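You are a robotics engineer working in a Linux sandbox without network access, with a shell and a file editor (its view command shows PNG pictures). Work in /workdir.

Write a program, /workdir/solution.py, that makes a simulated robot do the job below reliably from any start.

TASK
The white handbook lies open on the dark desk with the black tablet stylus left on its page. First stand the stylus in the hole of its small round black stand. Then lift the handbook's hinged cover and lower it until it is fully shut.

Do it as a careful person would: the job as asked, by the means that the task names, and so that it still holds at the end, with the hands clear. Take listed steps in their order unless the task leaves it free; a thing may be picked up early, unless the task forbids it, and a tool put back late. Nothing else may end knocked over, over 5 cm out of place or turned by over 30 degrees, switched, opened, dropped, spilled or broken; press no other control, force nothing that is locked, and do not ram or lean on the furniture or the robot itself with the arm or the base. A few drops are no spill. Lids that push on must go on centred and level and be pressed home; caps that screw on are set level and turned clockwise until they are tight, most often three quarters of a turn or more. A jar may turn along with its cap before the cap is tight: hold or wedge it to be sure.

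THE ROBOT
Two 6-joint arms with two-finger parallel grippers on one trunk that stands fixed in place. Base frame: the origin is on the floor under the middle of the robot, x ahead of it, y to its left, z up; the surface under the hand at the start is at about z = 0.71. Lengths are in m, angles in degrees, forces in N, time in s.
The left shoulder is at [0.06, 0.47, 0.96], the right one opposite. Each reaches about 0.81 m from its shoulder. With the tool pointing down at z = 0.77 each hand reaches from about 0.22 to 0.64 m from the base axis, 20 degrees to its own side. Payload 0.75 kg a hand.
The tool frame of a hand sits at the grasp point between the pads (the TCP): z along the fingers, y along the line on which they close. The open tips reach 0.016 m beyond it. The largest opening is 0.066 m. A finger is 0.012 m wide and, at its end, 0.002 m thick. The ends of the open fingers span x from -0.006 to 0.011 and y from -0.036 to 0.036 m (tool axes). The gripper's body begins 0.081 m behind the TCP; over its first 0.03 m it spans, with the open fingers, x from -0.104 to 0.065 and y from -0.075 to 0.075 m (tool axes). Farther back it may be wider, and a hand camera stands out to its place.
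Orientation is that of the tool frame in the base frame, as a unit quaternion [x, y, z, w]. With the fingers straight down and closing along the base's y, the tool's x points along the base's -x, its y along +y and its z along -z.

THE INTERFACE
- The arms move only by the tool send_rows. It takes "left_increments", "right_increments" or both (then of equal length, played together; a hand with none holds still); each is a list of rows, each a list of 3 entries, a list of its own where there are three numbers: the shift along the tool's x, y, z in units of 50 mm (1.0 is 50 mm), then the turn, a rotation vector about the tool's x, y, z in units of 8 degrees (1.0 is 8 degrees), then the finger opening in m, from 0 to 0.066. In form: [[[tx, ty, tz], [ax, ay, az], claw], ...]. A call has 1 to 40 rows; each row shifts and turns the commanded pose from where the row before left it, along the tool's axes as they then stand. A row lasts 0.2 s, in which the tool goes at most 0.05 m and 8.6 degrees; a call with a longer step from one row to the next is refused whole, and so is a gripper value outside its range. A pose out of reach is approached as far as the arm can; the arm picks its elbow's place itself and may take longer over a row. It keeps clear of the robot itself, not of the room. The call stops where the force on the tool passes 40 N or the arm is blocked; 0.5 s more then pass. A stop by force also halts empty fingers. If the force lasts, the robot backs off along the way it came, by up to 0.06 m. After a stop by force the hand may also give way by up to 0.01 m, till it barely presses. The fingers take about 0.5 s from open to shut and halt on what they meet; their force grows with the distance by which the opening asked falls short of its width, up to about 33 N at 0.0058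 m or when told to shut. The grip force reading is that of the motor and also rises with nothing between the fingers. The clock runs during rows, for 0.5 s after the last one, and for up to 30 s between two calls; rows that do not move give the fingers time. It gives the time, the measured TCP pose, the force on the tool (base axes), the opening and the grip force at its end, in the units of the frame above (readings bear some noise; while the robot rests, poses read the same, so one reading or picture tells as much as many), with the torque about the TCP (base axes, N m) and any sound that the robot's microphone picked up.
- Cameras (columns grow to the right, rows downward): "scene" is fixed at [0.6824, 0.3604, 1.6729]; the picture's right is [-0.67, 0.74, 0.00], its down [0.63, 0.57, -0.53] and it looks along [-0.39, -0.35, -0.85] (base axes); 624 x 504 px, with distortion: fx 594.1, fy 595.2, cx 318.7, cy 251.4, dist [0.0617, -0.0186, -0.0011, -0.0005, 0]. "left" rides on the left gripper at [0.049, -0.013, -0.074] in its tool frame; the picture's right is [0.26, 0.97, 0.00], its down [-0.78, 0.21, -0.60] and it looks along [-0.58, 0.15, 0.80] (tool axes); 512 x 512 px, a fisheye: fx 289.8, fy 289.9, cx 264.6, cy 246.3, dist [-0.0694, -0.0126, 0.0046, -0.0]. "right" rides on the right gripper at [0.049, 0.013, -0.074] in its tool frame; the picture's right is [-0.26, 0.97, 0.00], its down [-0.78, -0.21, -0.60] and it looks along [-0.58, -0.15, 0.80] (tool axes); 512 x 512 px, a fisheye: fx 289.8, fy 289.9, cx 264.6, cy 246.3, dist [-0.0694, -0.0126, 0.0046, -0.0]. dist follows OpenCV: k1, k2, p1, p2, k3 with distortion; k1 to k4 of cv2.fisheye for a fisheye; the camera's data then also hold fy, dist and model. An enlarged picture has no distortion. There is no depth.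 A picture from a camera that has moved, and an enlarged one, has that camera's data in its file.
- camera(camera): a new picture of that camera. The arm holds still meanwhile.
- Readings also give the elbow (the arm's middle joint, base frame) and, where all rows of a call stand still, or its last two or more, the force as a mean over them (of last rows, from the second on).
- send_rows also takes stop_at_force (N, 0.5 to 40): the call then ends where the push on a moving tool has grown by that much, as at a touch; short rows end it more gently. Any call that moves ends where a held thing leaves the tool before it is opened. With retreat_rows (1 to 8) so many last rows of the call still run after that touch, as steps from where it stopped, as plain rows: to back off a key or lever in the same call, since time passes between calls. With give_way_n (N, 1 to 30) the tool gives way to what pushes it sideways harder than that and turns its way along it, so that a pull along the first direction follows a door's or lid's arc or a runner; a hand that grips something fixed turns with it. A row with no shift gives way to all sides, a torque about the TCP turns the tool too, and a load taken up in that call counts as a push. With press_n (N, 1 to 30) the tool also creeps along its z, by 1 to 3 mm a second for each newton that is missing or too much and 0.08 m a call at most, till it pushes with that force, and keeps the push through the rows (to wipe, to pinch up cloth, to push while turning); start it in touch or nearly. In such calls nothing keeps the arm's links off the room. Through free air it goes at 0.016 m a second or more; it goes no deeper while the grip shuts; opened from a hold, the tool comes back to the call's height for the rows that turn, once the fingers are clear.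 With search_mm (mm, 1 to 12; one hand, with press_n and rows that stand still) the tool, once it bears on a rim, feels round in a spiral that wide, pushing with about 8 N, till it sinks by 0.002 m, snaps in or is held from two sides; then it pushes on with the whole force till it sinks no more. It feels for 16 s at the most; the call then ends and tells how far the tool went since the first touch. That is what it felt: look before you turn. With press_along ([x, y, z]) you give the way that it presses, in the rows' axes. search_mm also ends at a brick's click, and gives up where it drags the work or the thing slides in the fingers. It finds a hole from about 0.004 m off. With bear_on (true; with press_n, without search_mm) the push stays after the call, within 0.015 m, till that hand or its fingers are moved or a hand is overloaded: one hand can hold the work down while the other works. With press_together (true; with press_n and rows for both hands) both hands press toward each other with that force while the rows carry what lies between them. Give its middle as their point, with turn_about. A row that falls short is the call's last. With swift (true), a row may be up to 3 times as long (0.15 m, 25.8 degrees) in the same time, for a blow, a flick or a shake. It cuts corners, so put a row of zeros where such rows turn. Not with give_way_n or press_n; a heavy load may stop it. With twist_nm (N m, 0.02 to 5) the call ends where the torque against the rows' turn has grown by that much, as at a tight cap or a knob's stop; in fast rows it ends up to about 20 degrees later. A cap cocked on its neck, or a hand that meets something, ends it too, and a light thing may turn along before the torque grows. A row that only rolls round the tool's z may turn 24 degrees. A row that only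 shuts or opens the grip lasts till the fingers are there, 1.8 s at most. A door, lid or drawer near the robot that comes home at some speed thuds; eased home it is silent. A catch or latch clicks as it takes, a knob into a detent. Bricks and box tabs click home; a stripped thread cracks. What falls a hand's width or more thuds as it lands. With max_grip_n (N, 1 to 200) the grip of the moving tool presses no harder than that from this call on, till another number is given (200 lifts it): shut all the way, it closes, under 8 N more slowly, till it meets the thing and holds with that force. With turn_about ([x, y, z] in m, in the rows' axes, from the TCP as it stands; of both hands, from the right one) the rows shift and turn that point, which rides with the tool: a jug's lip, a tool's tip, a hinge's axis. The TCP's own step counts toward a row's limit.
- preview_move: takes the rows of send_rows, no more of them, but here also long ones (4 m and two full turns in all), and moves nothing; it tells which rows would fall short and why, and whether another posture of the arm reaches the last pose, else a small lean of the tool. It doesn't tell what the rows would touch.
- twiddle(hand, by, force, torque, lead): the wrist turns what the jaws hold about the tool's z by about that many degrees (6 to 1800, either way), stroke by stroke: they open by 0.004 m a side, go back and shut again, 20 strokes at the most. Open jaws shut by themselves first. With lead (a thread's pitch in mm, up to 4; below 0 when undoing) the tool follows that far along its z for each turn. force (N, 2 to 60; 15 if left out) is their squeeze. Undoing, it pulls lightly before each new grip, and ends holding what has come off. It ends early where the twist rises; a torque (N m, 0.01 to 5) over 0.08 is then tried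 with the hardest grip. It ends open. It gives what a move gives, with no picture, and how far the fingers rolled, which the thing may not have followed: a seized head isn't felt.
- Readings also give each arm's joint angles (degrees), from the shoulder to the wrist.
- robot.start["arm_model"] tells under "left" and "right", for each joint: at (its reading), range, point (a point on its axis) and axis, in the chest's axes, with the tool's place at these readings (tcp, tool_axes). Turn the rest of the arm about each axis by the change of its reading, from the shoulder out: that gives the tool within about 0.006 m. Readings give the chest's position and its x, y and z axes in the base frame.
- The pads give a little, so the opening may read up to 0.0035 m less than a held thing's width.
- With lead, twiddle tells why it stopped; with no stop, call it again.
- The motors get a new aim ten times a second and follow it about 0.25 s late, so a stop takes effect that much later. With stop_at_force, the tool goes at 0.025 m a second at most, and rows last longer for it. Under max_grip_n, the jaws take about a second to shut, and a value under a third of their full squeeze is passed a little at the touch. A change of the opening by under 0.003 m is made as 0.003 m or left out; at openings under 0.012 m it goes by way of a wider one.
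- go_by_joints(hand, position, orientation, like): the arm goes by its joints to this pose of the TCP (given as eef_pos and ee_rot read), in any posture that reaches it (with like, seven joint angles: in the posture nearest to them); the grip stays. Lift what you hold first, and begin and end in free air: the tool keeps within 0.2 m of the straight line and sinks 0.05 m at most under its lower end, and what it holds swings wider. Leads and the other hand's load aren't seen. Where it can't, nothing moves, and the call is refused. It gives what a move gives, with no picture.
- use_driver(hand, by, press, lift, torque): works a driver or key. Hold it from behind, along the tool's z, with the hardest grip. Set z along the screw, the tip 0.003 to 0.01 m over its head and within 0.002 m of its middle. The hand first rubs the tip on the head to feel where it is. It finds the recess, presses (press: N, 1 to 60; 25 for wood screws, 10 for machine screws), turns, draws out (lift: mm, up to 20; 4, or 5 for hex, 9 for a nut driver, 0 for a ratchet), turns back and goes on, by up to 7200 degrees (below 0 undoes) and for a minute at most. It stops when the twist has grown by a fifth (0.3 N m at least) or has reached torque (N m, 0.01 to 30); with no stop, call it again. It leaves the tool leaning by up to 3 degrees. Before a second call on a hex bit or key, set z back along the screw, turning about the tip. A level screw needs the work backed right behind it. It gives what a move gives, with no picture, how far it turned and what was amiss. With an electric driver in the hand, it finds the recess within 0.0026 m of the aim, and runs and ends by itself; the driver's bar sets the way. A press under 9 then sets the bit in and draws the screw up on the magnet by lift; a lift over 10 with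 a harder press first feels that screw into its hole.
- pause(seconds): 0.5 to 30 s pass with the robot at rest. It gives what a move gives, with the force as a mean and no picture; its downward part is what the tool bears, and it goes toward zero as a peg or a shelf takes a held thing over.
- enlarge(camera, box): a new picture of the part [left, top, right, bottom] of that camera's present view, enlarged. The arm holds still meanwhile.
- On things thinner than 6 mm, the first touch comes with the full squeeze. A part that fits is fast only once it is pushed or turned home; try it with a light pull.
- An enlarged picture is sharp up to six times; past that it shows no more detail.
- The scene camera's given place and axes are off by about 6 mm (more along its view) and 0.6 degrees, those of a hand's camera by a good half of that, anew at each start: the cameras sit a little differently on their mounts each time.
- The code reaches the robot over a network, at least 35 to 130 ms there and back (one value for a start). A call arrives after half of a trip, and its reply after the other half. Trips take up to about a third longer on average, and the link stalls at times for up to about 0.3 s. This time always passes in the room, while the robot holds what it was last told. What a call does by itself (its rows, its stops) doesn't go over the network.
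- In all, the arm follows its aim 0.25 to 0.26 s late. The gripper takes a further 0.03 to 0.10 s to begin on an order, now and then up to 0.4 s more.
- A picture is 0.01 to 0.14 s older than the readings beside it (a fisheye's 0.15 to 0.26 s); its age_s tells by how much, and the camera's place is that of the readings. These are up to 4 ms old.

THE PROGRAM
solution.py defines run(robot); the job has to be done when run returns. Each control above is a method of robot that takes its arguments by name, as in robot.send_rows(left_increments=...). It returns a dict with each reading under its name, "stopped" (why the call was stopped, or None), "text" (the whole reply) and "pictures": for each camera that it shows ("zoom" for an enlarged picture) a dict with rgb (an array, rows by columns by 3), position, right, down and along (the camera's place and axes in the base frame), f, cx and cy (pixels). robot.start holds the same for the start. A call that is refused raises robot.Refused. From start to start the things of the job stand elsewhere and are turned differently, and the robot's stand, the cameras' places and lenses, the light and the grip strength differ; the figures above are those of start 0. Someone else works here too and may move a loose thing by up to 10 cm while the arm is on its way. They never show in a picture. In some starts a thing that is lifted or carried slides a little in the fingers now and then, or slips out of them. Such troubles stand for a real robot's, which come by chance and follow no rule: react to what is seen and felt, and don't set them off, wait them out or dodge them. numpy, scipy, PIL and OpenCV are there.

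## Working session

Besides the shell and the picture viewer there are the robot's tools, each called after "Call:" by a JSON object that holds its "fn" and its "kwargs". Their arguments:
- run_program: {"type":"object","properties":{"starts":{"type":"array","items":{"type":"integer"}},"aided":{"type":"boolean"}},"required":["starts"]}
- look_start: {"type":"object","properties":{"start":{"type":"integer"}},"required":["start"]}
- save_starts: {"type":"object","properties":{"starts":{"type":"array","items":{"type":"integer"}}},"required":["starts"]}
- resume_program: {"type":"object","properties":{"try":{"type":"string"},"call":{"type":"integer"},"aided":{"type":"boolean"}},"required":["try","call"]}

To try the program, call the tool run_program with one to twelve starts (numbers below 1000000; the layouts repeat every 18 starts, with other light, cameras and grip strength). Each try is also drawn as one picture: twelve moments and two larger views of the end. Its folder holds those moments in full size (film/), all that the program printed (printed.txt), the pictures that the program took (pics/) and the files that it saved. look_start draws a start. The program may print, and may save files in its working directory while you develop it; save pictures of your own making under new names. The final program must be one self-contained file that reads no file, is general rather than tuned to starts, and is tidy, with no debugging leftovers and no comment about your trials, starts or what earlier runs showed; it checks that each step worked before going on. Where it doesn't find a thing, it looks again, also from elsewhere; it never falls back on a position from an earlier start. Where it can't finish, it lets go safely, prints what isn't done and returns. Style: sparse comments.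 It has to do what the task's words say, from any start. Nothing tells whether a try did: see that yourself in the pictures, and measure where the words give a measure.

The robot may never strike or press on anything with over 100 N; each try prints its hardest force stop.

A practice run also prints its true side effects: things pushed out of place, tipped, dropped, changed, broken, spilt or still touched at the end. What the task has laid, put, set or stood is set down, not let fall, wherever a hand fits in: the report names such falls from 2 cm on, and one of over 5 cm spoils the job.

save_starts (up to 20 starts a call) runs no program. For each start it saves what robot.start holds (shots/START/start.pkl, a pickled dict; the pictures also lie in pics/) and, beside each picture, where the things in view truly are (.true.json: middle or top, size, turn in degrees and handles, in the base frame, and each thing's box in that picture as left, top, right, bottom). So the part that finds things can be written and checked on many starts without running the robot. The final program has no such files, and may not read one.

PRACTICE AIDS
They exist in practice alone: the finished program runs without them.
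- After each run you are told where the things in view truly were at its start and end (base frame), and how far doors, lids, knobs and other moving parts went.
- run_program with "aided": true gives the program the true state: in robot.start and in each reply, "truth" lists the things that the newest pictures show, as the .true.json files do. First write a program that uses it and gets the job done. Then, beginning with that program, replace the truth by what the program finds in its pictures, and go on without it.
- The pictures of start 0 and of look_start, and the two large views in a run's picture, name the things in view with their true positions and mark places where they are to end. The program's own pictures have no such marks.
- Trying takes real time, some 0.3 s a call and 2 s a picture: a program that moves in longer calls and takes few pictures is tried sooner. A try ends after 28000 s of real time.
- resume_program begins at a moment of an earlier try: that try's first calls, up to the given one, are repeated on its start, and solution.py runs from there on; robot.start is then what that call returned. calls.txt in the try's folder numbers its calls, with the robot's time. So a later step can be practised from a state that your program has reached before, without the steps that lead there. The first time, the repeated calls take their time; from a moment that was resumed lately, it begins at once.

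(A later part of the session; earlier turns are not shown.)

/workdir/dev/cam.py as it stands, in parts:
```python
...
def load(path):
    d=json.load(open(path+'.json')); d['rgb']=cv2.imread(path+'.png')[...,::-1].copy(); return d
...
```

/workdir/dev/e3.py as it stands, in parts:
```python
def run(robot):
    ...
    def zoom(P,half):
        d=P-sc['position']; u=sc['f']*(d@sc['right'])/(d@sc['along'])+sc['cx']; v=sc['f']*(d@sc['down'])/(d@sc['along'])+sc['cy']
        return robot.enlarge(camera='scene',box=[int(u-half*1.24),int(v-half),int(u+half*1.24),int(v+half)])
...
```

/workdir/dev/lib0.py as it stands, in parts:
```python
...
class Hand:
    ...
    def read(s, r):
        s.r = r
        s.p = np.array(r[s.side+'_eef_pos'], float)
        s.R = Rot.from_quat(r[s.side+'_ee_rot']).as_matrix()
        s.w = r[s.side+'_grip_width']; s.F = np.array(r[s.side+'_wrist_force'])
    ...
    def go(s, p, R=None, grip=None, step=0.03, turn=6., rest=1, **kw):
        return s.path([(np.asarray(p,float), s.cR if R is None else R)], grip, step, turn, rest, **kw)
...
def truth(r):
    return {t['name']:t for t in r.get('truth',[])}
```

View /workdir/dev/m.png

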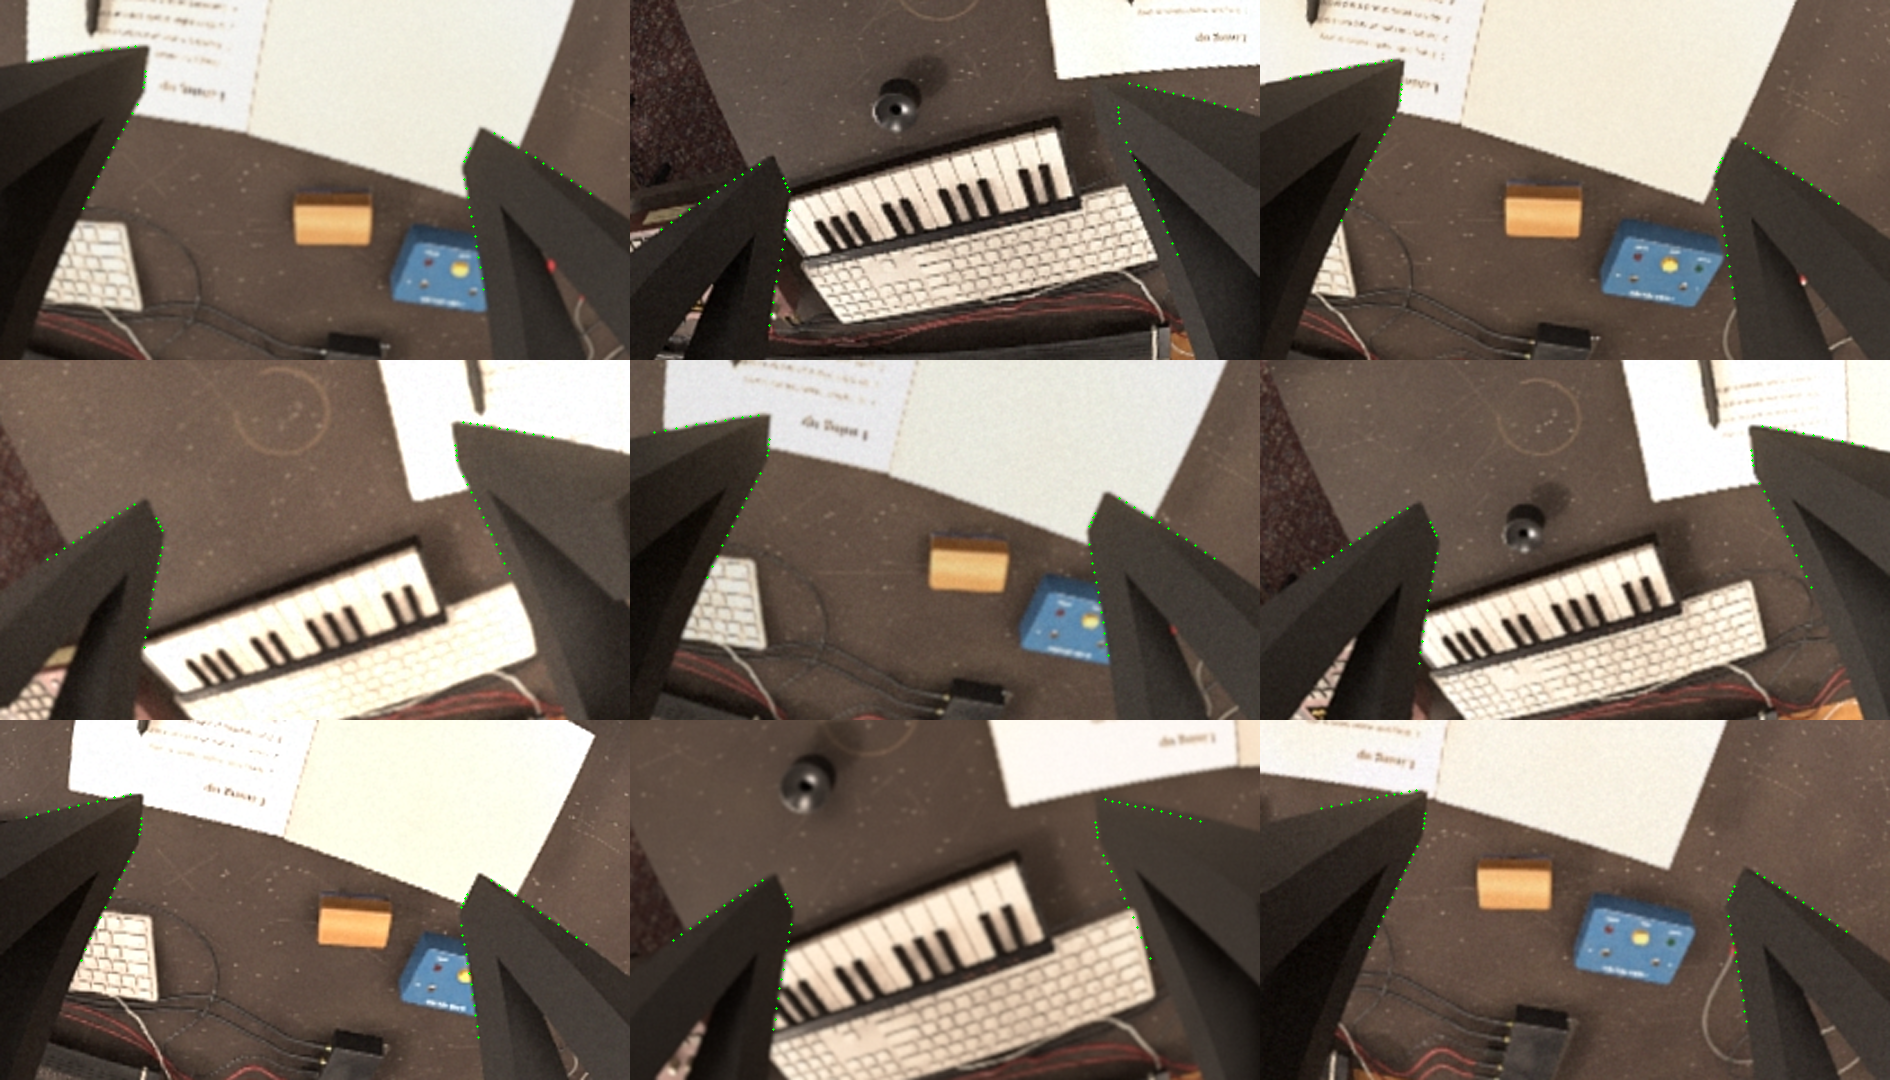

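```bash
cd /workdir/dev; cat > core.py <<'E'
import copy
import itertools

import cv2
import numpy as np
from scipy.spatial.transform import Rotation

X, Y, Z = np.eye(3)
DOWN = np.diag([-1.0, 1.0, -1.0])

DESK = 0.71
PAGE = DESK + 0.0135
BOOK_HALF = 0.1
BOOK_LENGTH = 0.22
COVER_OPEN = 170.0
OPEN = 0.066


def unit(v):
    return v / (np.linalg.norm(v, axis=-1, keepdims=True) + 1e-12)


def rot(axis, degrees):
    return cv2.Rodrigues(np.radians(degrees) * np.asarray(axis, float))[0]


def spin(vector):
    return cv2.Rodrigues(np.asarray(vector, float))[0]


def grid(*axes):
    return np.array(list(itertools.product(*axes)), float)


def steps(limit, step):
    return np.arange(-limit, limit + step / 2, step)


class View:
    """A picture with its camera model; hidden pixels read as NaN."""

    def __init__(self, picture):
        self.gray = cv2.GaussianBlur(picture["rgb"].astype(np.float32).mean(2), (0, 0), 0.8)
        self.p = np.array(picture["position"], float)
        axes = np.array([picture["right"], picture["down"], picture["along"]], float)
        self.R = Rotation.from_matrix(axes.T).as_matrix()
        self.f = np.array([picture["f"], picture.get("fy", picture["f"])])
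        self.c = np.array([picture["cx"], picture["cy"]])
        self.fisheye = picture.get("model") == "fisheye"
        self.k = np.array(picture.get("dist", np.zeros(5)), float)

    def moved(self, x):
        view = copy.copy(self)
        view.p, view.R = self.p + x[:3], spin(x[3:]) @ self.R
        return view

    def project(self, points):
        q, k = (points - self.p) @ self.R, self.k
        if self.fisheye:
            r = np.hypot(q[..., 0], q[..., 1]) + 1e-12
            t = np.minimum(np.arctan2(r, q[..., 2]), 1.6)
            m = q[..., :2] * (t * np.polyval([k[3], k[2], k[1], k[0], 1], t * t) / r)[..., None]
        else:
            m = q[..., :2] / np.maximum(q[..., 2:], 1e-3)
            r2 = np.minimum((m * m).sum(-1, keepdims=True), 2.0)
            m = m * (np.polyval([k[4], k[1], k[0], 1], r2) + 2 * m @ k[[3, 2], None]) + r2 * k[[3, 2]]
        return m * self.f + self.c

    def sample(self, uv):
        h, w = self.gray.shape
        u, v = uv[..., 0], uv[..., 1]
        inside = (u >= 0) & (v >= 0) & (u < w - 1) & (v < h - 1)
        u, v = np.where(inside, u, 0), np.where(inside, v, 0)
        i, j = v.astype(int), u.astype(int)
        a, b, g = v - i, u - j, self.gray
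        value = (1 - a) * ((1 - b) * g[i, j] + b * g[i, j + 1]) + a * ((1 - b) * g[i + 1, j] + b * g[i + 1, j + 1])
        return np.where(inside, value, np.nan)

    def trace(self, outline):
        """Pixels of an outline and their normals toward the bright side."""
        point = outline[..., 0, :]
        uv = self.project(point)
        along = self.project(point + 1e-4 * outline[..., 1, :]) - uv
        bright = self.project(point + 1e-4 * outline[..., 2, :]) - uv
        normal = unit(along[..., ::-1] * [1, -1])
        return uv, normal * np.sign((normal * bright).sum(-1, keepdims=True))

    def contrast(self, uv, normal, gap):
        return np.log((self.sample(uv + gap * normal) + 10) / (self.sample(uv - gap * normal) + 10))

    def edges(self, outline, reach, least):
        """The strongest dark-to-bright step within reach pixels of each outline point."""
        uv, normal = self.trace(outline)
        offsets = steps(reach + 1.5, 0.5)
        profile = self.sample(uv[:, None] + offsets[:, None] * normal[:, None])
        rise = np.nan_to_num(profile[:, 4:] - profile[:, :-4])
        best = 1 + (rise * np.exp(-0.3 * (offsets[2:-2] / reach) ** 2))[:, 1:-1].argmax(1)
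        a, b, c = (rise[np.arange(len(uv)), best + i] for i in (-1, 0, 1))
        shift = offsets[2 + best] + 0.25 * np.clip((c - a) / np.maximum(2 * b - a - c, 1e-6), -1, 1)
        found = uv + shift[:, None] * normal
        return found, normal, (b >= a) & (b >= c) & (self.contrast(found, normal, 2.0) > least)


def edge(a, b, bright, n):
    """An outline: rows of point, direction along the edge and direction toward its bright side."""
    a, b = np.asarray(a, float), np.asarray(b, float)
    points = a + ((np.arange(n) + 1) / (n + 1))[:, None] * (b - a)
    return np.stack([points, np.tile(b - a, (n, 1)), np.tile(bright, (n, 1))], 1)


def placed(outline, p, R):
    outline = outline @ R.T
    outline[:, 0] += p
    return outline


def fit(model, x, sigma, reaches, least):
    """Fits model(x) -> [(view, outline)] to the pictures' edges under a prior of zero mean."""
    x, sigma = np.array(x, float), np.array(sigma, float)
    for reach in reaches:
        hits = [view.edges(outline, reach, least) for view, outline in model(x)]
        usable = np.concatenate([hit[2] for hit in hits])

        def misses(x):
            return np.concatenate([((view.project(outline[:, 0]) - found) * normal).sum(1)
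                                   for (view, outline), (found, normal, _) in zip(model(x), hits)])

        miss = misses(x)
        slopes = np.stack([(misses(x + 0.01 * d) - miss) / 0.01 for d in np.diag(sigma)], 1)
        step, scale = np.zeros(len(x)), max(reach / 4, 0.6)
        for _ in range(6):
            weight = usable / (1 + ((miss + slopes @ step) / scale) ** 2) ** 2 / (2 * scale) ** 2
            normal = slopes.T @ (slopes * weight[:, None]) + np.eye(len(x))
            step = -np.linalg.solve(normal, slopes.T @ (weight * miss) + x / sigma)
        x = x + step * sigma
    return x, usable & (np.abs(misses(x)) < 1.2), np.linalg.inv(normal) * np.outer(sigma, sigma)


def score(view, outline, gap, cap):
    return np.nan_to_num(np.clip(view.contrast(*view.trace(outline), gap), -cap, cap)).mean(-1) / cap


def book_outline(angle, n=24):
    w, h = BOOK_HALF, BOOK_LENGTH / 2
    hinge = np.array([0, h, PAGE + 0.0025])
    out = rot(X, -angle) @ -Y
    tip = hinge + BOOK_LENGTH * out
    w2 = w - 0.0005
    return np.concatenate([
        edge([-w2, -h, PAGE], [w2, -h, PAGE], Y, n),
        edge([-w2, -h, PAGE], [-w2, h, PAGE], X, n),
        edge([w2, -h, PAGE], [w2, h, PAGE], -X, n),
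        edge(hinge - w * X, tip - w * X, X, n),
        edge(hinge + w * X, tip + w * X, -X, n),
        edge(tip - w * X, tip + w * X, -out, n)])


def finger_outline(opening):
    corners = np.array([[0.0157, 0.0128, -0.014], [0.0093, 0.0001, 0.016],
                        [-0.0003, -0.0002, 0.016], [-0.0108, 0.0025, -0.014]]) + opening / 2 * Y
    one = np.concatenate([edge(corners[0], corners[1], X + Z, 14), edge(corners[1], corners[2], -Y, 4),
                          edge(corners[2], corners[3], -Y, 14)])
    return np.concatenate([one, one * [1, -1, 1]])


def hide_gripper(view, opening):
    """Blanks the fingers and the lens's rim; the view is in the tool frame."""
    finger = np.array([[0.0095, 0, 0.016], [-0.001, 0, 0.016], [0.026, 0.024, -0.05], [0.026, 0.005, -0.05],
                       [-0.027, 0.005, -0.058], [-0.027, 0.025, -0.058], [0.028, 0.026, -0.075], [0.028, 0.005, -0.075],
                       [-0.027, 0.005, -0.08], [-0.027, 0.025, -0.08]]) + opening / 2 * Y
    mask = np.zeros(view.gray.shape, np.uint8)
    t = np.linspace(0, 1, 9)[:, None, None, None]
    for side in (1, -1):
        points = (t * finger + (1 - t) * finger[:, None]).reshape(-1, 3) * [1, side, 1]
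        if not view.fisheye:
            points = points[(points - view.p) @ view.R[:, 2] > 0.01]
        cv2.fillConvexPoly(mask, cv2.convexHull(view.project(points).astype(np.int32)), 1)
    mask = cv2.dilate(mask, np.ones((7, 7), np.uint8)) > 0
    if view.fisheye:
        v, u = np.indices(mask.shape)
        mask |= np.hypot(u - view.c[0], v - view.c[1]) > 0.96 * view.f[0]
    view.gray = np.where(mask, np.nan, view.gray)
E
cd ..; cat > dev/e5.py <<'E'
def run(robot):
    T=truth(robot.start); b=np.array(T['handbook']['centre'])*[1,1,0]; log=[]
    h=Hand(robot,'right'); L=Hand(robot,'left')
    def rec(h,tag,zoom=False):
        r=robot.camera(camera=h.side); h.read(r) if h.side+'_eef_pos' in r else None
        log.append((tag,h.side,r['pictures'][h.side],h.p,h.R,h.w,h.cp,h.cR,r.get('truth')))
    L.go(b+[-0.03,0.2,0.86],DOWN); rec(L,'top')
    L.go(b+[-0.03,0.15,0.93],rot(Z,-45)@DOWN); rec(L,'y45')
    L.go(b+[-0.03,0.05,0.95],rot(Z,-90)@rot(Y,-15)@DOWN); rec(L,'obs')
    L.go(b+[-0.03,0.2,0.95],DOWN)
    L.go(b+[0,0.36,0.90],rot(X,-55)@DOWN); rec(L,'pre')
    L.go(b+[0,0.36,0.83],rot(X,-55)@DOWN); rec(L,'pre2')
    L.go(b+[0,0.2,0.93],rot(X,-55)@DOWN); rec(L,'arc')
    L.go(b+[0,0.35,1.0],DOWN)
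    h.go(b+[-0.03,-0.05,0.93],DOWN); rec(h,'top')
    h.go(b+[-0.03,-0.03,0.83],DOWN); rec(h,'low')
    h.go(b+[-0.04,-0.04,0.90],rot(Y,-33)@DOWN); rec(h,'tilt hi')
    h.go(b+[-0.04,-0.04,0.81],rot(Y,-33)@DOWN); rec(h,'tilt')
    h.go(b+[-0.04,-0.04,0.9],DOWN)
    h.go(b+[0,0.03,0.93],rot(X,48)@DOWN); rec(h,'catch')
    h.go(b+[0,-0.08,0.83],rot(X,48)@DOWN); rec(h,'lower')
    h.go(b+[0,-0.1,0.95],DOWN)
    h.go(b+[0,-0.2,0.95],rot(Z,-90)@DOWN)
    h.go(b+[0.03,-0.22,0.88],rot(Z,270)@rot(Y,57)@DOWN); rec(h,'ins')
    pickle.dump(log,open('log.pkl','wb'))
E
cat dev/lib0.py dev/e5.py > solution.py
```

```text
(no output)
```

Call:
{"fn": "run_program", "kwargs": {"starts": [0,5,12], "aided": true}}

```text
start 0: the program ran to its end; ended at 45 s after 31 calls; force stops 0; side effects: none; picture: runs/007_start0/film.png
truly, at the start (base frame, m): stylus middle [0.344, -0.038, 0.73], turned -90.0 degrees; pen stand middle [0.491, -0.262, 0.723], turned -70.0 degrees; handbook cover middle [0.39, 0.219, 0.744], turned to 170.0 degrees (shut 0.0, open 170.0); handbook middle [0.39, 0.0, 0.717], turned -90.0 degrees; felt cleaning block middle [0.56, 0.2, 0.726], turned -78.0 degrees; low d piano key middle [0.575, -0.145, 0.734], turned to -0.0 degrees (shut 0.0, open 4.0); low c piano key middle [0.576, -0.122, 0.734], turned to -0.0 degrees (shut 0.0, open 4.0); low e piano key middle [0.583, -0.167, 0.734], turned to -0.0 degrees (shut 0.0, open 4.0); low f piano key middle [0.585, -0.185, 0.734], turned to -0.0 degrees (shut 0.0, open 4.0); low g piano key middle [0.584, -0.208, 0.734], turned to -0.0 degrees (shut 0.0, open 4.0); low c sharp piano key middle [0.598, -0.131, 0.739], turned to -0.0 degrees (shut 0.0, open 4.0); low a piano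 key middle [0.587, -0.23, 0.734], turned to -0.0 degrees (shut 0.0, open 4.0); low d sharp piano key middle [0.601, -0.152, 0.739], turned to -0.0 degrees (shut 0.0, open 4.0); test button middle [0.582, 0.335, 0.746], slid to -0.0 (shut 0.0, open 0.002); low f sharp piano key middle [0.607, -0.194, 0.739], turned to -0.0 degrees (shut 0.0, open 4.0)
truly, at the end (base frame, m): stylus middle [0.344, -0.038, 0.73], turned -90.0 degrees; pen stand middle [0.491, -0.262, 0.723], turned -70.0 degrees; handbook cover middle [0.39, 0.219, 0.744], turned to 170.0 degrees (shut 0.0, open 170.0); low g piano key middle [0.584, -0.208, 0.734], turned to -0.0 degrees (shut 0.0, open 4.0); low d piano key middle [0.575, -0.145, 0.734], turned to -0.0 degrees (shut 0.0, open 4.0); low f piano key middle [0.585, -0.185, 0.734], turned to -0.0 degrees (shut 0.0, open 4.0); low e piano key middle [0.583, -0.167, 0.734], turned to -0.0 degrees (shut 0.0, open 4.0); low a piano key middle [0.587, -0.23, 0.734], turned to -0.0 degrees (shut 0.0, open 4.0); low c piano key middle [0.576, -0.122, 0.734], turned to -0.0 degrees (shut 0.0, open 4.0); low b piano key middle [0.595, -0.252, 0.734], turned to -0.0 degrees (shut 0.0, open 4.0); low f sharp piano key middle [0.607, -0.194, 0.739], turned to -0.0 degrees (shut 0.0, open 4.0); low d sharp piano key middle [0.601, -0.152, 0.739], turned to -0.0 degrees (shut 0.0, open 4.0); high c piano key middle [0.598, -0.27, 0.734], turned to -0.0 degrees (shut 0.0, open 4.0); low g sharp piano key middle [0.61, -0.215, 0.739], turned to -0.0 degrees (shut 0.0, open 4.0); low c sharp piano key middle [0.598, -0.131, 0.739], turned to -0.0 degrees (shut 0.0, open 4.0); low a sharp piano key middle [0.613, -0.237, 0.739], turned to -0.0 degrees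 (shut 0.0, open 4.0)
truly, parts that move: handbook cover turns from 0 (shut) to 170 (open) degrees: 170 at the start, 170 to 170 on the way, 170 at the end; low d piano key turns from 0 (shut) to 4 (open) degrees: -0 at the start, -0 to -0 on the way, -0 at the end; low c piano key turns from 0 (shut) to 4 (open) degrees: -0 at the start, -0 to -0 on the way, -0 at the end; low e piano key turns from 0 (shut) to 4 (open) degrees: -0 at the start, -0 to -0 on the way, -0 at the end; low f piano key turns from 0 (shut) to 4 (open) degrees: -0 at the start, -0 to -0 on the way, -0 at the end; low g piano key turns from 0 (shut) to 4 (open) degrees: -0 at the start, -0 to -0 on the way, -0 at the end; low c sharp piano key turns from 0 (shut) to 4 (open) degrees: -0 at the start, -0 to -0 on the way, -0 at the end; low a piano key turns from 0 (shut) to 4 (open) degrees: -0 at the start, -0 to -0 on the way, -0 at the end

start 5: the program ran to its end; ended at 44 s after 31 calls; force stops 0; side effects: none; picture: runs/007_start5/film.png
truly, at the start (base frame, m): stylus middle [0.344, -0.038, 0.73], turned -90.0 degrees; pen stand middle [0.466, -0.202, 0.723], turned -152.0 degrees; handbook cover middle [0.39, 0.219, 0.744], turned to 170.0 degrees (shut 0.0, open 170.0); handbook middle [0.39, 0.0, 0.717], turned -90.0 degrees; felt cleaning block middle [0.56, 0.2, 0.726], turned -78.0 degrees; test button middle [0.582, 0.335, 0.746], slid to -0.0 (shut 0.0, open 0.002)
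truly, at the end (base frame, m): stylus middle [0.344, -0.038, 0.73], turned -90.0 degrees; pen stand middle [0.466, -0.202, 0.723], turned -152.0 degrees; handbook cover middle [0.39, 0.219, 0.744], turned to 170.0 degrees (shut 0.0, open 170.0); low g piano key middle [0.584, -0.208, 0.734], turned to -0.0 degrees (shut 0.0, open 4.0); low d piano key middle [0.575, -0.145, 0.734], turned to -0.0 degrees (shut 0.0, open 4.0); low f piano key middle [0.585, -0.185, 0.734], turned to -0.0 degrees (shut 0.0, open 4.0); low e piano key middle [0.583, -0.167, 0.734], turned to -0.0 degrees (shut 0.0, open 4.0); low a piano key middle [0.587, -0.23, 0.734], turned to -0.0 degrees (shut 0.0, open 4.0); low c piano key middle [0.576, -0.122, 0.734], turned to -0.0 degrees (shut 0.0, open 4.0); low b piano key middle [0.595, -0.252, 0.734], turned to -0.0 degrees (shut 0.0, open 4.0); low f sharp piano key middle [0.607, -0.194, 0.739], turned to -0.0 degrees (shut 0.0, open 4.0); low d sharp piano key middle [0.601, -0.152, 0.739], turned to -0.0 degrees (shut 0.0, open 4.0); high c piano key middle [0.598, -0.27, 0.734], turned to -0.0 degrees (shut 0.0, open 4.0); low g sharp piano key middle [0.61, -0.215, 0.739], turned to -0.0 degrees (shut 0.0, open 4.0); low c sharp piano key middle [0.598, -0.131, 0.739], turned to -0.0 degrees (shut 0.0, open 4.0); low a sharp piano key middle [0.613, -0.237, 0.739], turned to -0.0 degrees (shut 0.0, open 4.0)
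truly, parts that move: handbook cover turns from 0 (shut) to 170 (open) degrees: 170 at the start, 170 to 170 on the way, 170 at the end; test button slides from 0 (shut) to 2 (open) mm: -0 at the start, -0 to -0 on the way, -0 at the end; ctrl key slides from 0 (shut) to 2 (open) mm: -0 at the start, -0 to -0 on the way, -0 at the end; fn key slides from 0 (shut) to 2 (open) mm: -0 at the start, -0 to -0 on the way, -0 at the end; shift key slides from 0 (shut) to 2 (open) mm: -0 at the start, -0 to -0 on the way, -0 at the end; low c piano key turns from 0 (shut) to 4 (open) degrees: -0 at the start, -0 to -0 on the way, -0 at the end; caps key slides from 0 (shut) to 2 (open) mm: -0 at the start, -0 to -0 on the way, -0 at the end; low c sharp piano key turns from 0 (shut) to 4 (open) degrees: -0 at the start, -0 to -0 on the way, -0 at the end

start 12: the program ran to its end; ended at 44 s after 31 calls; force stops 0; side effects: none; picture: runs/007_start12/film.png
truly, at the start (base frame, m): stylus middle [0.344, -0.038, 0.73], turned -90.0 degrees; pen stand middle [0.458, -0.342, 0.723], turned -170.0 degrees; handbook cover middle [0.39, 0.219, 0.744], turned to 170.0 degrees (shut 0.0, open 170.0); handbook middle [0.39, 0.0, 0.717], turned -90.0 degrees
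truly, at the end (base frame, m): stylus middle [0.344, -0.038, 0.73], turned -90.0 degrees; pen stand middle [0.458, -0.342, 0.723], turned -170.0 degrees; handbook cover middle [0.39, 0.219, 0.744], turned to 170.0 degrees (shut 0.0, open 170.0); low g piano key middle [0.584, -0.208, 0.734], turned to -0.0 degrees (shut 0.0, open 4.0); low f piano key middle [0.585, -0.185, 0.734], turned to -0.0 degrees (shut 0.0, open 4.0); low d piano key middle [0.575, -0.145, 0.734], turned to -0.0 degrees (shut 0.0, open 4.0); low e piano key middle [0.583, -0.167, 0.734], turned to -0.0 degrees (shut 0.0, open 4.0); low a piano key middle [0.587, -0.23, 0.734], turned to -0.0 degrees (shut 0.0, open 4.0); low c piano key middle [0.576, -0.122, 0.734], turned to -0.0 degrees (shut 0.0, open 4.0); low b piano key middle [0.595, -0.252, 0.734], turned to -0.0 degrees (shut 0.0, open 4.0); low f sharp piano key middle [0.607, -0.194, 0.739], turned to -0.0 degrees (shut 0.0, open 4.0); low d sharp piano key middle [0.601, -0.152, 0.739], turned to -0.0 degrees (shut 0.0, open 4.0); high c piano key middle [0.598, -0.27, 0.734], turned to -0.0 degrees (shut 0.0, open 4.0); low g sharp piano key middle [0.61, -0.215, 0.739], turned to -0.0 degrees (shut 0.0, open 4.0); low c sharp piano key middle [0.598, -0.131, 0.739], turned to -0.0 degrees (shut 0.0, open 4.0); low a sharp piano key middle [0.613, -0.237, 0.739], turned to -0.0 degrees (shut 0.0, open 4.0)
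truly, parts that move: handbook cover turns from 0 (shut) to 170 (open) degrees: 170 at the start, 170 to 170 on the way, 170 at the end; test button slides from 0 (shut) to 2 (open) mm: -0 at the start, -0 to -0 on the way, -0 at the end; ctrl key slides from 0 (shut) to 2 (open) mm: -0 at the start, -0 to -0 on the way, -0 at the end; low c piano key turns from 0 (shut) to 4 (open) degrees: -0 at the start, -0 to -0 on the way, -0 at the end; fn key slides from 0 (shut) to 2 (open) mm: -0 at the start, -0 to -0 on the way, -0 at the end; shift key slides from 0 (shut) to 2 (open) mm: -0 at the start, -0 to -0 on the way, -0 at the end; caps key slides from 0 (shut) to 2 (open) mm: -0 at the start, -0 to -0 on the way, -0 at the end; low c sharp piano key turns from 0 (shut) to 4 (open) degrees: -0 at the start, -0 to -0 on the way, -0 at the end
```

```bash
cd /workdir/dev; cat > t8.py <<'E'
from core import *
import pickle,sys,time
np.set_printoptions(suppress=True,linewidth=200,formatter={'float':lambda x:f'{x:5.1f}'})
def draw(v,rgb,o,ok=None):
    im=rgb[...,::-1].copy(); im[np.isnan(v.gray)]//=2; im[np.isnan(v.gray),0]+=60
    uv=v.project(o[:,0])
    for i,u in enumerate(uv):
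        if np.abs(u).max()<2000: cv2.circle(im,tuple(np.round(u).astype(int)),1,(0,200,0) if ok is None or ok[i] else (0,0,255),-1)
    return im
ims=[]
for s in (0,5,12):
    log=pickle.load(open(f'../runs/007_start{s}/log.pkl','rb')); mount={}
    b=np.array([0.39,0,0]); O=placed(book_outline(170),b,np.eye(3))
    for tag,side,pic,p,R,w,cp,cR,T in log:
        v=View(pic); t=copy.copy(v); t.p=R.T@(v.p-p); t.R=R.T@v.R
        F=finger_outline(w)
        c=grid(steps(0.008,0.002),steps(0.008,0.002),steps(0.012,0.004))
        sc=score(t,F[None]-c[:,None,None]*np.array([1,0,0])[:,None],4,0.5); x0=np.r_[c[sc.argmax()],0,0,0]
        xm,ok,_=fit(lambda x:[(t.moved(x),F)],x0,[0.004]*3+[0.002]*3,(6,4,2,2),0.1)
        if side not in mount or tag=='low': mount[side]=xm
        t=t.moved(mount[side]); hide_gripper(t,w); v.gray=t.gray; v.p=p+R@t.p; v.R=R@t.R
        c=np.radians(grid(*[steps(8,2)]*3))
        sc=[score(v.moved(np.r_[0,0,0,r]),O,7,0.7) for r in c]
        x,okb,C=fit(lambda x:[(v.moved(x),O)],np.r_[0,0,0,c[np.argmax(sc)]],[0.006]*3+[0.05]*3,(14,8,5,3,2),0.2)
        u=v.moved(x); Rt=u.R@t.R.T; pt=u.p-Rt@t.p
        print(s,side[0],f'{tag:8s}','mount',xm[:3]*1e3,ok.sum(),'| cam',x[:3]*1e3,'tcp',(pt-p)*1e3,'rot',np.degrees(x[3:]),'| tool',R.T@(pt-p)*1e3,np.degrees(R.T@x[3:]),okb.sum(),'sd',np.sqrt(np.diag(C))*[1e3,1e3,1e3,57,57,57])
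        if s==5: ims.append(cv2.resize(draw(u,pic['rgb'],O,okb),(400,400),interpolation=cv2.INTER_AREA))
while len(ims)%5: ims.append(ims[0]*0)
cv2.imwrite('m.png',np.vstack([np.hstack(ims[i:i+5]) for i in range(0,len(ims),5)]))
E
time python3 t8.py
```

```text
0 l top      mount [ -3.4   2.3   0.8] 51 | cam [ -2.9   0.9   0.0] tcp [ -1.5  -4.1   0.4] rot [ -2.4  -0.8  -2.5] | tool [  1.5  -4.1  -0.3] [  2.4  -0.8   2.5] 69 sd [  2.5   2.0   1.5   0.2   0.6   0.2]
0 l y45      mount [ -3.4   2.4   0.9] 43 | cam [ -0.5  -0.3  -1.0] tcp [ -1.4  -5.6   0.5] rot [ -2.7  -0.3  -2.8] | tool [ -2.9  -4.9  -0.5] [  1.7  -2.1   2.8] 93 sd [  3.6   1.7   1.7   0.2   0.7   0.2]
0 l obs      mount [ -4.0   1.4   0.7] 39 | cam [ -1.7  -2.0  -0.6] tcp [ -3.0  -5.2   2.8] rot [ -2.8  -1.4  -2.4] | tool [ -5.8  -3.0  -1.4] [ -0.7  -2.8   2.7] 71 sd [  3.0   3.2   1.1   0.4   0.5   0.2]
0 l pre      mount [ -8.1   0.0   9.8] 24 | cam [  0.0   3.1  -3.4] tcp [  4.4   4.5  -0.6] rot [  0.8  -4.2   0.9] | tool [ -4.4   3.1  -3.3] [ -0.8  -3.1   2.9] 126 sd [  1.8   0.4   1.1   0.1   0.4   0.1]
0 l pre2     mount [ -8.8  -0.1   6.7] 21 | cam [ -1.0   4.1  -3.7] tcp [  3.2   5.9  -1.6] rot [  1.3  -4.0   0.9] | tool [ -3.2   4.7  -4.0] [ -1.3  -3.0   2.8] 110 sd [  1.8   0.4   0.8   0.1   0.3   0.2]
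0 l arc      mount [ -3.5   2.2   0.9] 36 | cam [  1.8   2.5  -1.9] tcp [  6.0   3.5   0.8] rot [  0.3  -3.8   0.9] | tool [ -6.0   1.2  -3.4] [ -0.3  -2.9   2.5] 73 sd [  2.3   3.5   2.0   0.4   0.4   0.2]
0 r top      mount [  0.4   0.3   7.5] 33 | cam [  0.4  -1.2   3.0] tcp [  5.4  -0.2   6.8] rot [ -2.4  -3.7   4.1] | tool [ -5.4  -0.3  -6.8] [  2.4  -3.7  -4.1] 61 sd [  4.0   5.0   2.5   1.0   0.8   0.2]
0 r low      mount [  2.7   2.7  -1.0] 58 | cam [ -0.2  -3.8  -2.8] tcp [  5.5  -0.9   0.9] rot [ -1.4  -3.5   5.0] | tool [ -5.5  -0.9  -0.9] [  1.4  -3.5  -5.0] 48 sd [  2.3   4.5   2.6   1.3   0.6   0.3]
0 r tilt hi  mount [  1.6  -0.5   5.3] 23 | cam [  1.7   6.5  -1.8] tcp [  5.4  12.5   5.7] rot [ -3.6  -4.5   5.4] | tool [ -7.8  12.3  -2.2] [  0.2  -4.6  -6.4] 61 sd [  5.0   3.6   4.7   0.5   0.9   0.4]
0 r tilt     mount [  0.1  -0.1   4.5] 33 | cam [  1.3   7.6  -2.2] tcp [  4.8  14.7   4.6] rot [ -3.5  -4.1   6.0] | tool [ -6.4  14.8  -1.2] [ -0.4  -4.1  -7.0] 58 sd [  4.4   4.0   3.9   0.4   0.9   0.6]
0 r catch    mount [  2.8   2.7  -0.5] 58 | cam [  1.7   3.4  -8.0] tcp [ -0.6   4.1  -9.3] rot [ -4.1  -2.3   6.0] | tool [  0.5  -4.0   9.3] [  4.1   2.9  -5.7] 68 sd [  4.4   2.5   2.1   0.3   0.9   0.2]
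0 r lower    mount [  2.4   3.0  -0.2] 56 | cam [ -1.6   5.6  -4.4] tcp [ -7.8   9.3  -6.4] rot [ -2.6  -0.2   7.8] | tool [  7.8   1.6  11.2] [  2.6   5.6  -5.4] 83 sd [  4.2   0.6   2.1   0.2   1.1   0.2]
0 r ins      mount [  2.8   2.3  -0.4] 54 | cam [ -4.5   0.6 -10.8] tcp [ -8.6  -8.5 -13.3] rot [ -4.6  -0.1   7.7] | tool [-15.7  -8.8  -0.0] [  6.5  -4.5  -4.3] 74 sd [  5.1   5.5   2.5   0.4   1.0   0.2]
5 l top      mount [  1.3   0.7  -2.5] 51 | cam [  0.3   2.6   0.7] tcp [ -1.7   2.1  -0.6] rot [ -1.8   1.2   2.2] | tool [  1.7   2.1   0.6] [  1.7   1.2  -2.2] 73 sd [  2.7   1.8   1.8   0.2   0.7   0.2]
5 l y45      mount [  2.0   1.3  -2.4] 42 | cam [  0.3   2.2  -0.1] tcp [ -1.4   1.5  -0.8] rot [ -1.6   1.9   1.9] | tool [  2.0   0.1   0.8] [  2.4   0.3  -1.9] 105 sd [  3.0   1.6   1.6   0.2   0.6   0.1]
5 l obs      mount [  0.2   4.0   6.4] 32 | cam [ -2.1   1.3  -0.4] tcp [ -1.8   0.8   0.2] rot [ -0.9   1.8   1.8] | tool [  0.7  -1.8  -0.4] [  1.3  -0.9  -2.2] 70 sd [  3.1   3.2   1.2   0.4   0.5   0.2]
5 l pre      mount [ -2.2  -2.8   2.4] 20 | cam [  4.2   1.4   2.5] tcp [  6.5   2.4   3.7] rot [ -1.5   0.2   2.6] | tool [ -6.5  -1.7  -4.1] [  1.5  -2.0  -1.6] 120 sd [  1.8   0.4   1.1   0.1   0.4   0.1]
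5 l pre2     mount [ -1.9  -3.3   1.8] 21 | cam [  4.9   1.9   3.6] tcp [  7.2   3.4   4.2] rot [ -1.1   0.5   2.8] | tool [ -7.2  -1.5  -5.2] [  1.1  -2.1  -2.0] 127 sd [  1.2   0.4   0.8   0.1   0.3   0.1]
5 l arc      mount [  1.5   1.1  -2.0] 35 | cam [  4.3   2.9   2.5] tcp [  5.8   3.5   3.3] rot [ -1.6   0.9   2.5] | tool [ -5.7  -0.8  -4.8] [  1.7  -1.5  -2.1] 73 sd [  2.6   3.2   1.9   0.4   0.5   0.2]
5 r top      mount [ -1.5  -0.6   3.6] 38 | cam [  2.6  -1.4  -1.5] tcp [  7.3   2.5   1.3] rot [ -2.3  -2.7   7.6] | tool [ -7.3   2.5  -1.3] [  2.3  -2.7  -7.6] 61 sd [  3.8   4.4   2.4   0.9   0.7   0.2]
5 r low      mount [ -1.6  -0.7   2.9] 43 | cam [ -1.2   0.1  -2.4] tcp [  3.8   4.7   0.6] rot [ -2.4  -3.0   8.5] | tool [ -3.8   4.7  -0.6] [  2.4  -2.9  -8.6] 53 sd [  2.2   2.1   1.7   0.5   0.6   0.2]
5 r tilt hi  mount [ -0.6  -0.7   1.5] 19 | cam [ -0.9   0.1  -0.9] tcp [ -1.7   1.8  -3.2] rot [ -0.7   1.8   1.6] | tool [  3.1   1.9   1.7] [ -0.3   1.8  -1.8] 8 sd [  5.7   5.3   5.5   1.4   1.6   1.3]
5 r tilt     mount [ -3.4  -2.6   8.8] 29 | cam [  0.9   1.3   0.6] tcp [  1.6   3.3   1.6] rot [  1.2  -0.9   1.0] | tool [ -2.2   3.3  -0.4] [ -1.5  -0.9  -0.2] 6 sd [  5.8   5.2   5.1   1.7   1.3   1.3]
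5 r catch    mount [ -1.4  -0.5   2.4] 36 | cam [  3.5   3.1  -6.5] tcp [  1.7   6.3  -5.4] rot [ -3.0  -4.3   7.6] | tool [ -1.8   0.2   8.2] [  3.0   2.7  -8.3] 61 sd [  5.1   3.0   2.3   0.4   1.0   0.2]
5 r lower    mount [ -1.9  -0.2   3.3] 37 | cam [ -0.0   2.9  -4.0] tcp [ -5.2   8.4  -3.6] rot [ -1.8  -2.5   9.2] | tool [  5.2   2.9   8.6] [  1.8   5.2  -8.0] 84 sd [  4.2   0.6   2.0   0.2   1.1   0.2]
5 r ins      mount [ -1.2   0.5   3.7] 42 | cam [ -1.6  -2.9  -1.2] tcp [ -6.1  -7.1  -2.2] rot [ -2.2   1.1   5.4] | tool [ -5.6  -6.2  -4.9] [  5.1  -2.1  -2.0] 14 sd [  5.5   5.3   5.7   1.0   1.4   0.8]
12 l top      mount [  0.1  -2.3   0.6] 58 | cam [ -1.0  -3.9  -2.6] tcp [  0.0  -2.0  -1.4] rot [ -0.1  -1.3   2.3] | tool [ -0.0  -2.0   1.5] [  0.1  -1.3  -2.3] 69 sd [  2.8   1.9   1.8   0.2   0.7   0.2]
12 l y45      mount [  0.7  -2.7   0.3] 48 | cam [ -1.8  -5.1  -1.9] tcp [  0.5  -2.7  -1.2] rot [  0.2  -0.9   2.6] | tool [ -2.2  -1.6   1.2] [ -0.8  -0.6  -2.6] 107 sd [  3.0   1.6   1.6   0.2   0.6   0.1]
12 l obs      mount [  1.2   1.0   2.2] 32 | cam [ -3.1  -2.5  -1.1] tcp [  0.2  -1.5  -1.2] rot [  0.1  -0.2   2.7] | tool [ -1.1   0.2   1.6] [ -0.9   0.1  -2.6] 74 sd [  3.2   3.2   1.2   0.4   0.6   0.2]
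12 l pre      mount [ -6.8  -4.4   1.8] 22 | cam [ -1.3  -2.7  -0.3] tcp [ -2.6   0.0  -3.9] rot [  1.7   2.5   1.3] | tool [  2.6   3.2   2.2] [ -1.7   0.3  -2.8] 128 sd [  1.6   0.4   1.0   0.1   0.4   0.1]
12 l pre2     mount [ -0.0  -2.4   0.1] 25 | cam [ -2.0  -2.2   0.2] tcp [ -3.7   0.3  -3.5] rot [  1.7   2.7   1.1] | tool [  3.7   3.0   1.7] [ -1.7   0.7  -2.8] 125 sd [  1.1   0.3   0.7   0.1   0.3   0.1]
12 l arc      mount [  0.0  -2.1   0.3] 48 | cam [ -1.0  -1.1  -1.7] tcp [ -1.8   1.7  -4.7] rot [  1.5   2.1   1.5] | tool [  1.6   4.8   1.4] [ -1.5  -0.1  -2.6] 85 sd [  2.2   2.5   1.4   0.3   0.4   0.1]
12 r top      mount [ -1.3  -0.0   4.1] 42 | cam [  3.7  -0.6  -3.5] tcp [  5.2  -3.6  -1.8] rot [ -3.0  -1.1   0.9] | tool [ -5.2  -3.6   1.8] [  3.0  -1.1  -0.8] 59 sd [  4.1   4.3   2.4   0.8   0.8   0.2]
12 r low      mount [ -1.2   0.0   4.3] 47 | cam [  1.8  -0.0  -4.0] tcp [  3.7  -2.4  -2.2] rot [ -3.1  -1.3   1.4] | tool [ -3.6  -2.5   2.2] [  3.0  -1.3  -1.5] 57 sd [  2.0   2.1   1.5   0.5   0.6   0.2]
12 r tilt hi  mount [ -0.6  -4.6   0.4] 14 | cam [  2.0   1.7  -0.4] tcp [  3.6   1.9   3.5] rot [ -2.1  -2.5   1.0] | tool [ -4.9   1.8  -1.1] [  1.3  -2.5  -1.9] 58 sd [  4.9   3.4   4.8   0.5   0.9   0.4]
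12 r tilt     mount [ -2.6   0.2  -2.6] 17 | cam [  3.1   2.5  -0.9] tcp [  4.7   3.3   3.0] rot [ -2.1  -2.5   1.4] | tool [ -5.6   3.4   0.1] [  1.0  -2.5  -2.3] 53 sd [  4.5   3.9   4.1   0.5   0.9   0.6]
12 r catch    mount [ -1.4   0.1   4.4] 42 | cam [ -3.7   3.8  -7.0] tcp [ -5.5   3.7  -8.6] rot [ -2.6  -0.5   3.2] | tool [  5.4  -3.7   8.6] [  2.7   2.0  -2.5] 87 sd [  2.4   2.1   1.5   0.3   0.5   0.1]
12 r lower    mount [ -1.5   0.0   4.3] 42 | cam [ -5.2   6.0  -3.8] tcp [ -8.4   8.2  -4.6] rot [ -1.1   0.1   4.0] | tool [  8.4   2.1   9.2] [  1.1   3.0  -2.7] 104 sd [  1.6   0.4   1.0   0.1   0.4   0.1]
12 r ins      mount [  2.6  -1.1   2.0] 13 | cam [ -4.9   9.6  -5.3] tcp [ -8.0   6.9  -5.9] rot [ -1.3   0.5   4.3] | tool [ -1.1  -8.0   9.0] [  3.9  -1.2  -1.9] 115 sd [  3.1   0.7   1.4   0.2   0.6   0.1]
real	0m7.503s
user	0m7.487s
sys	0m0.142s
```

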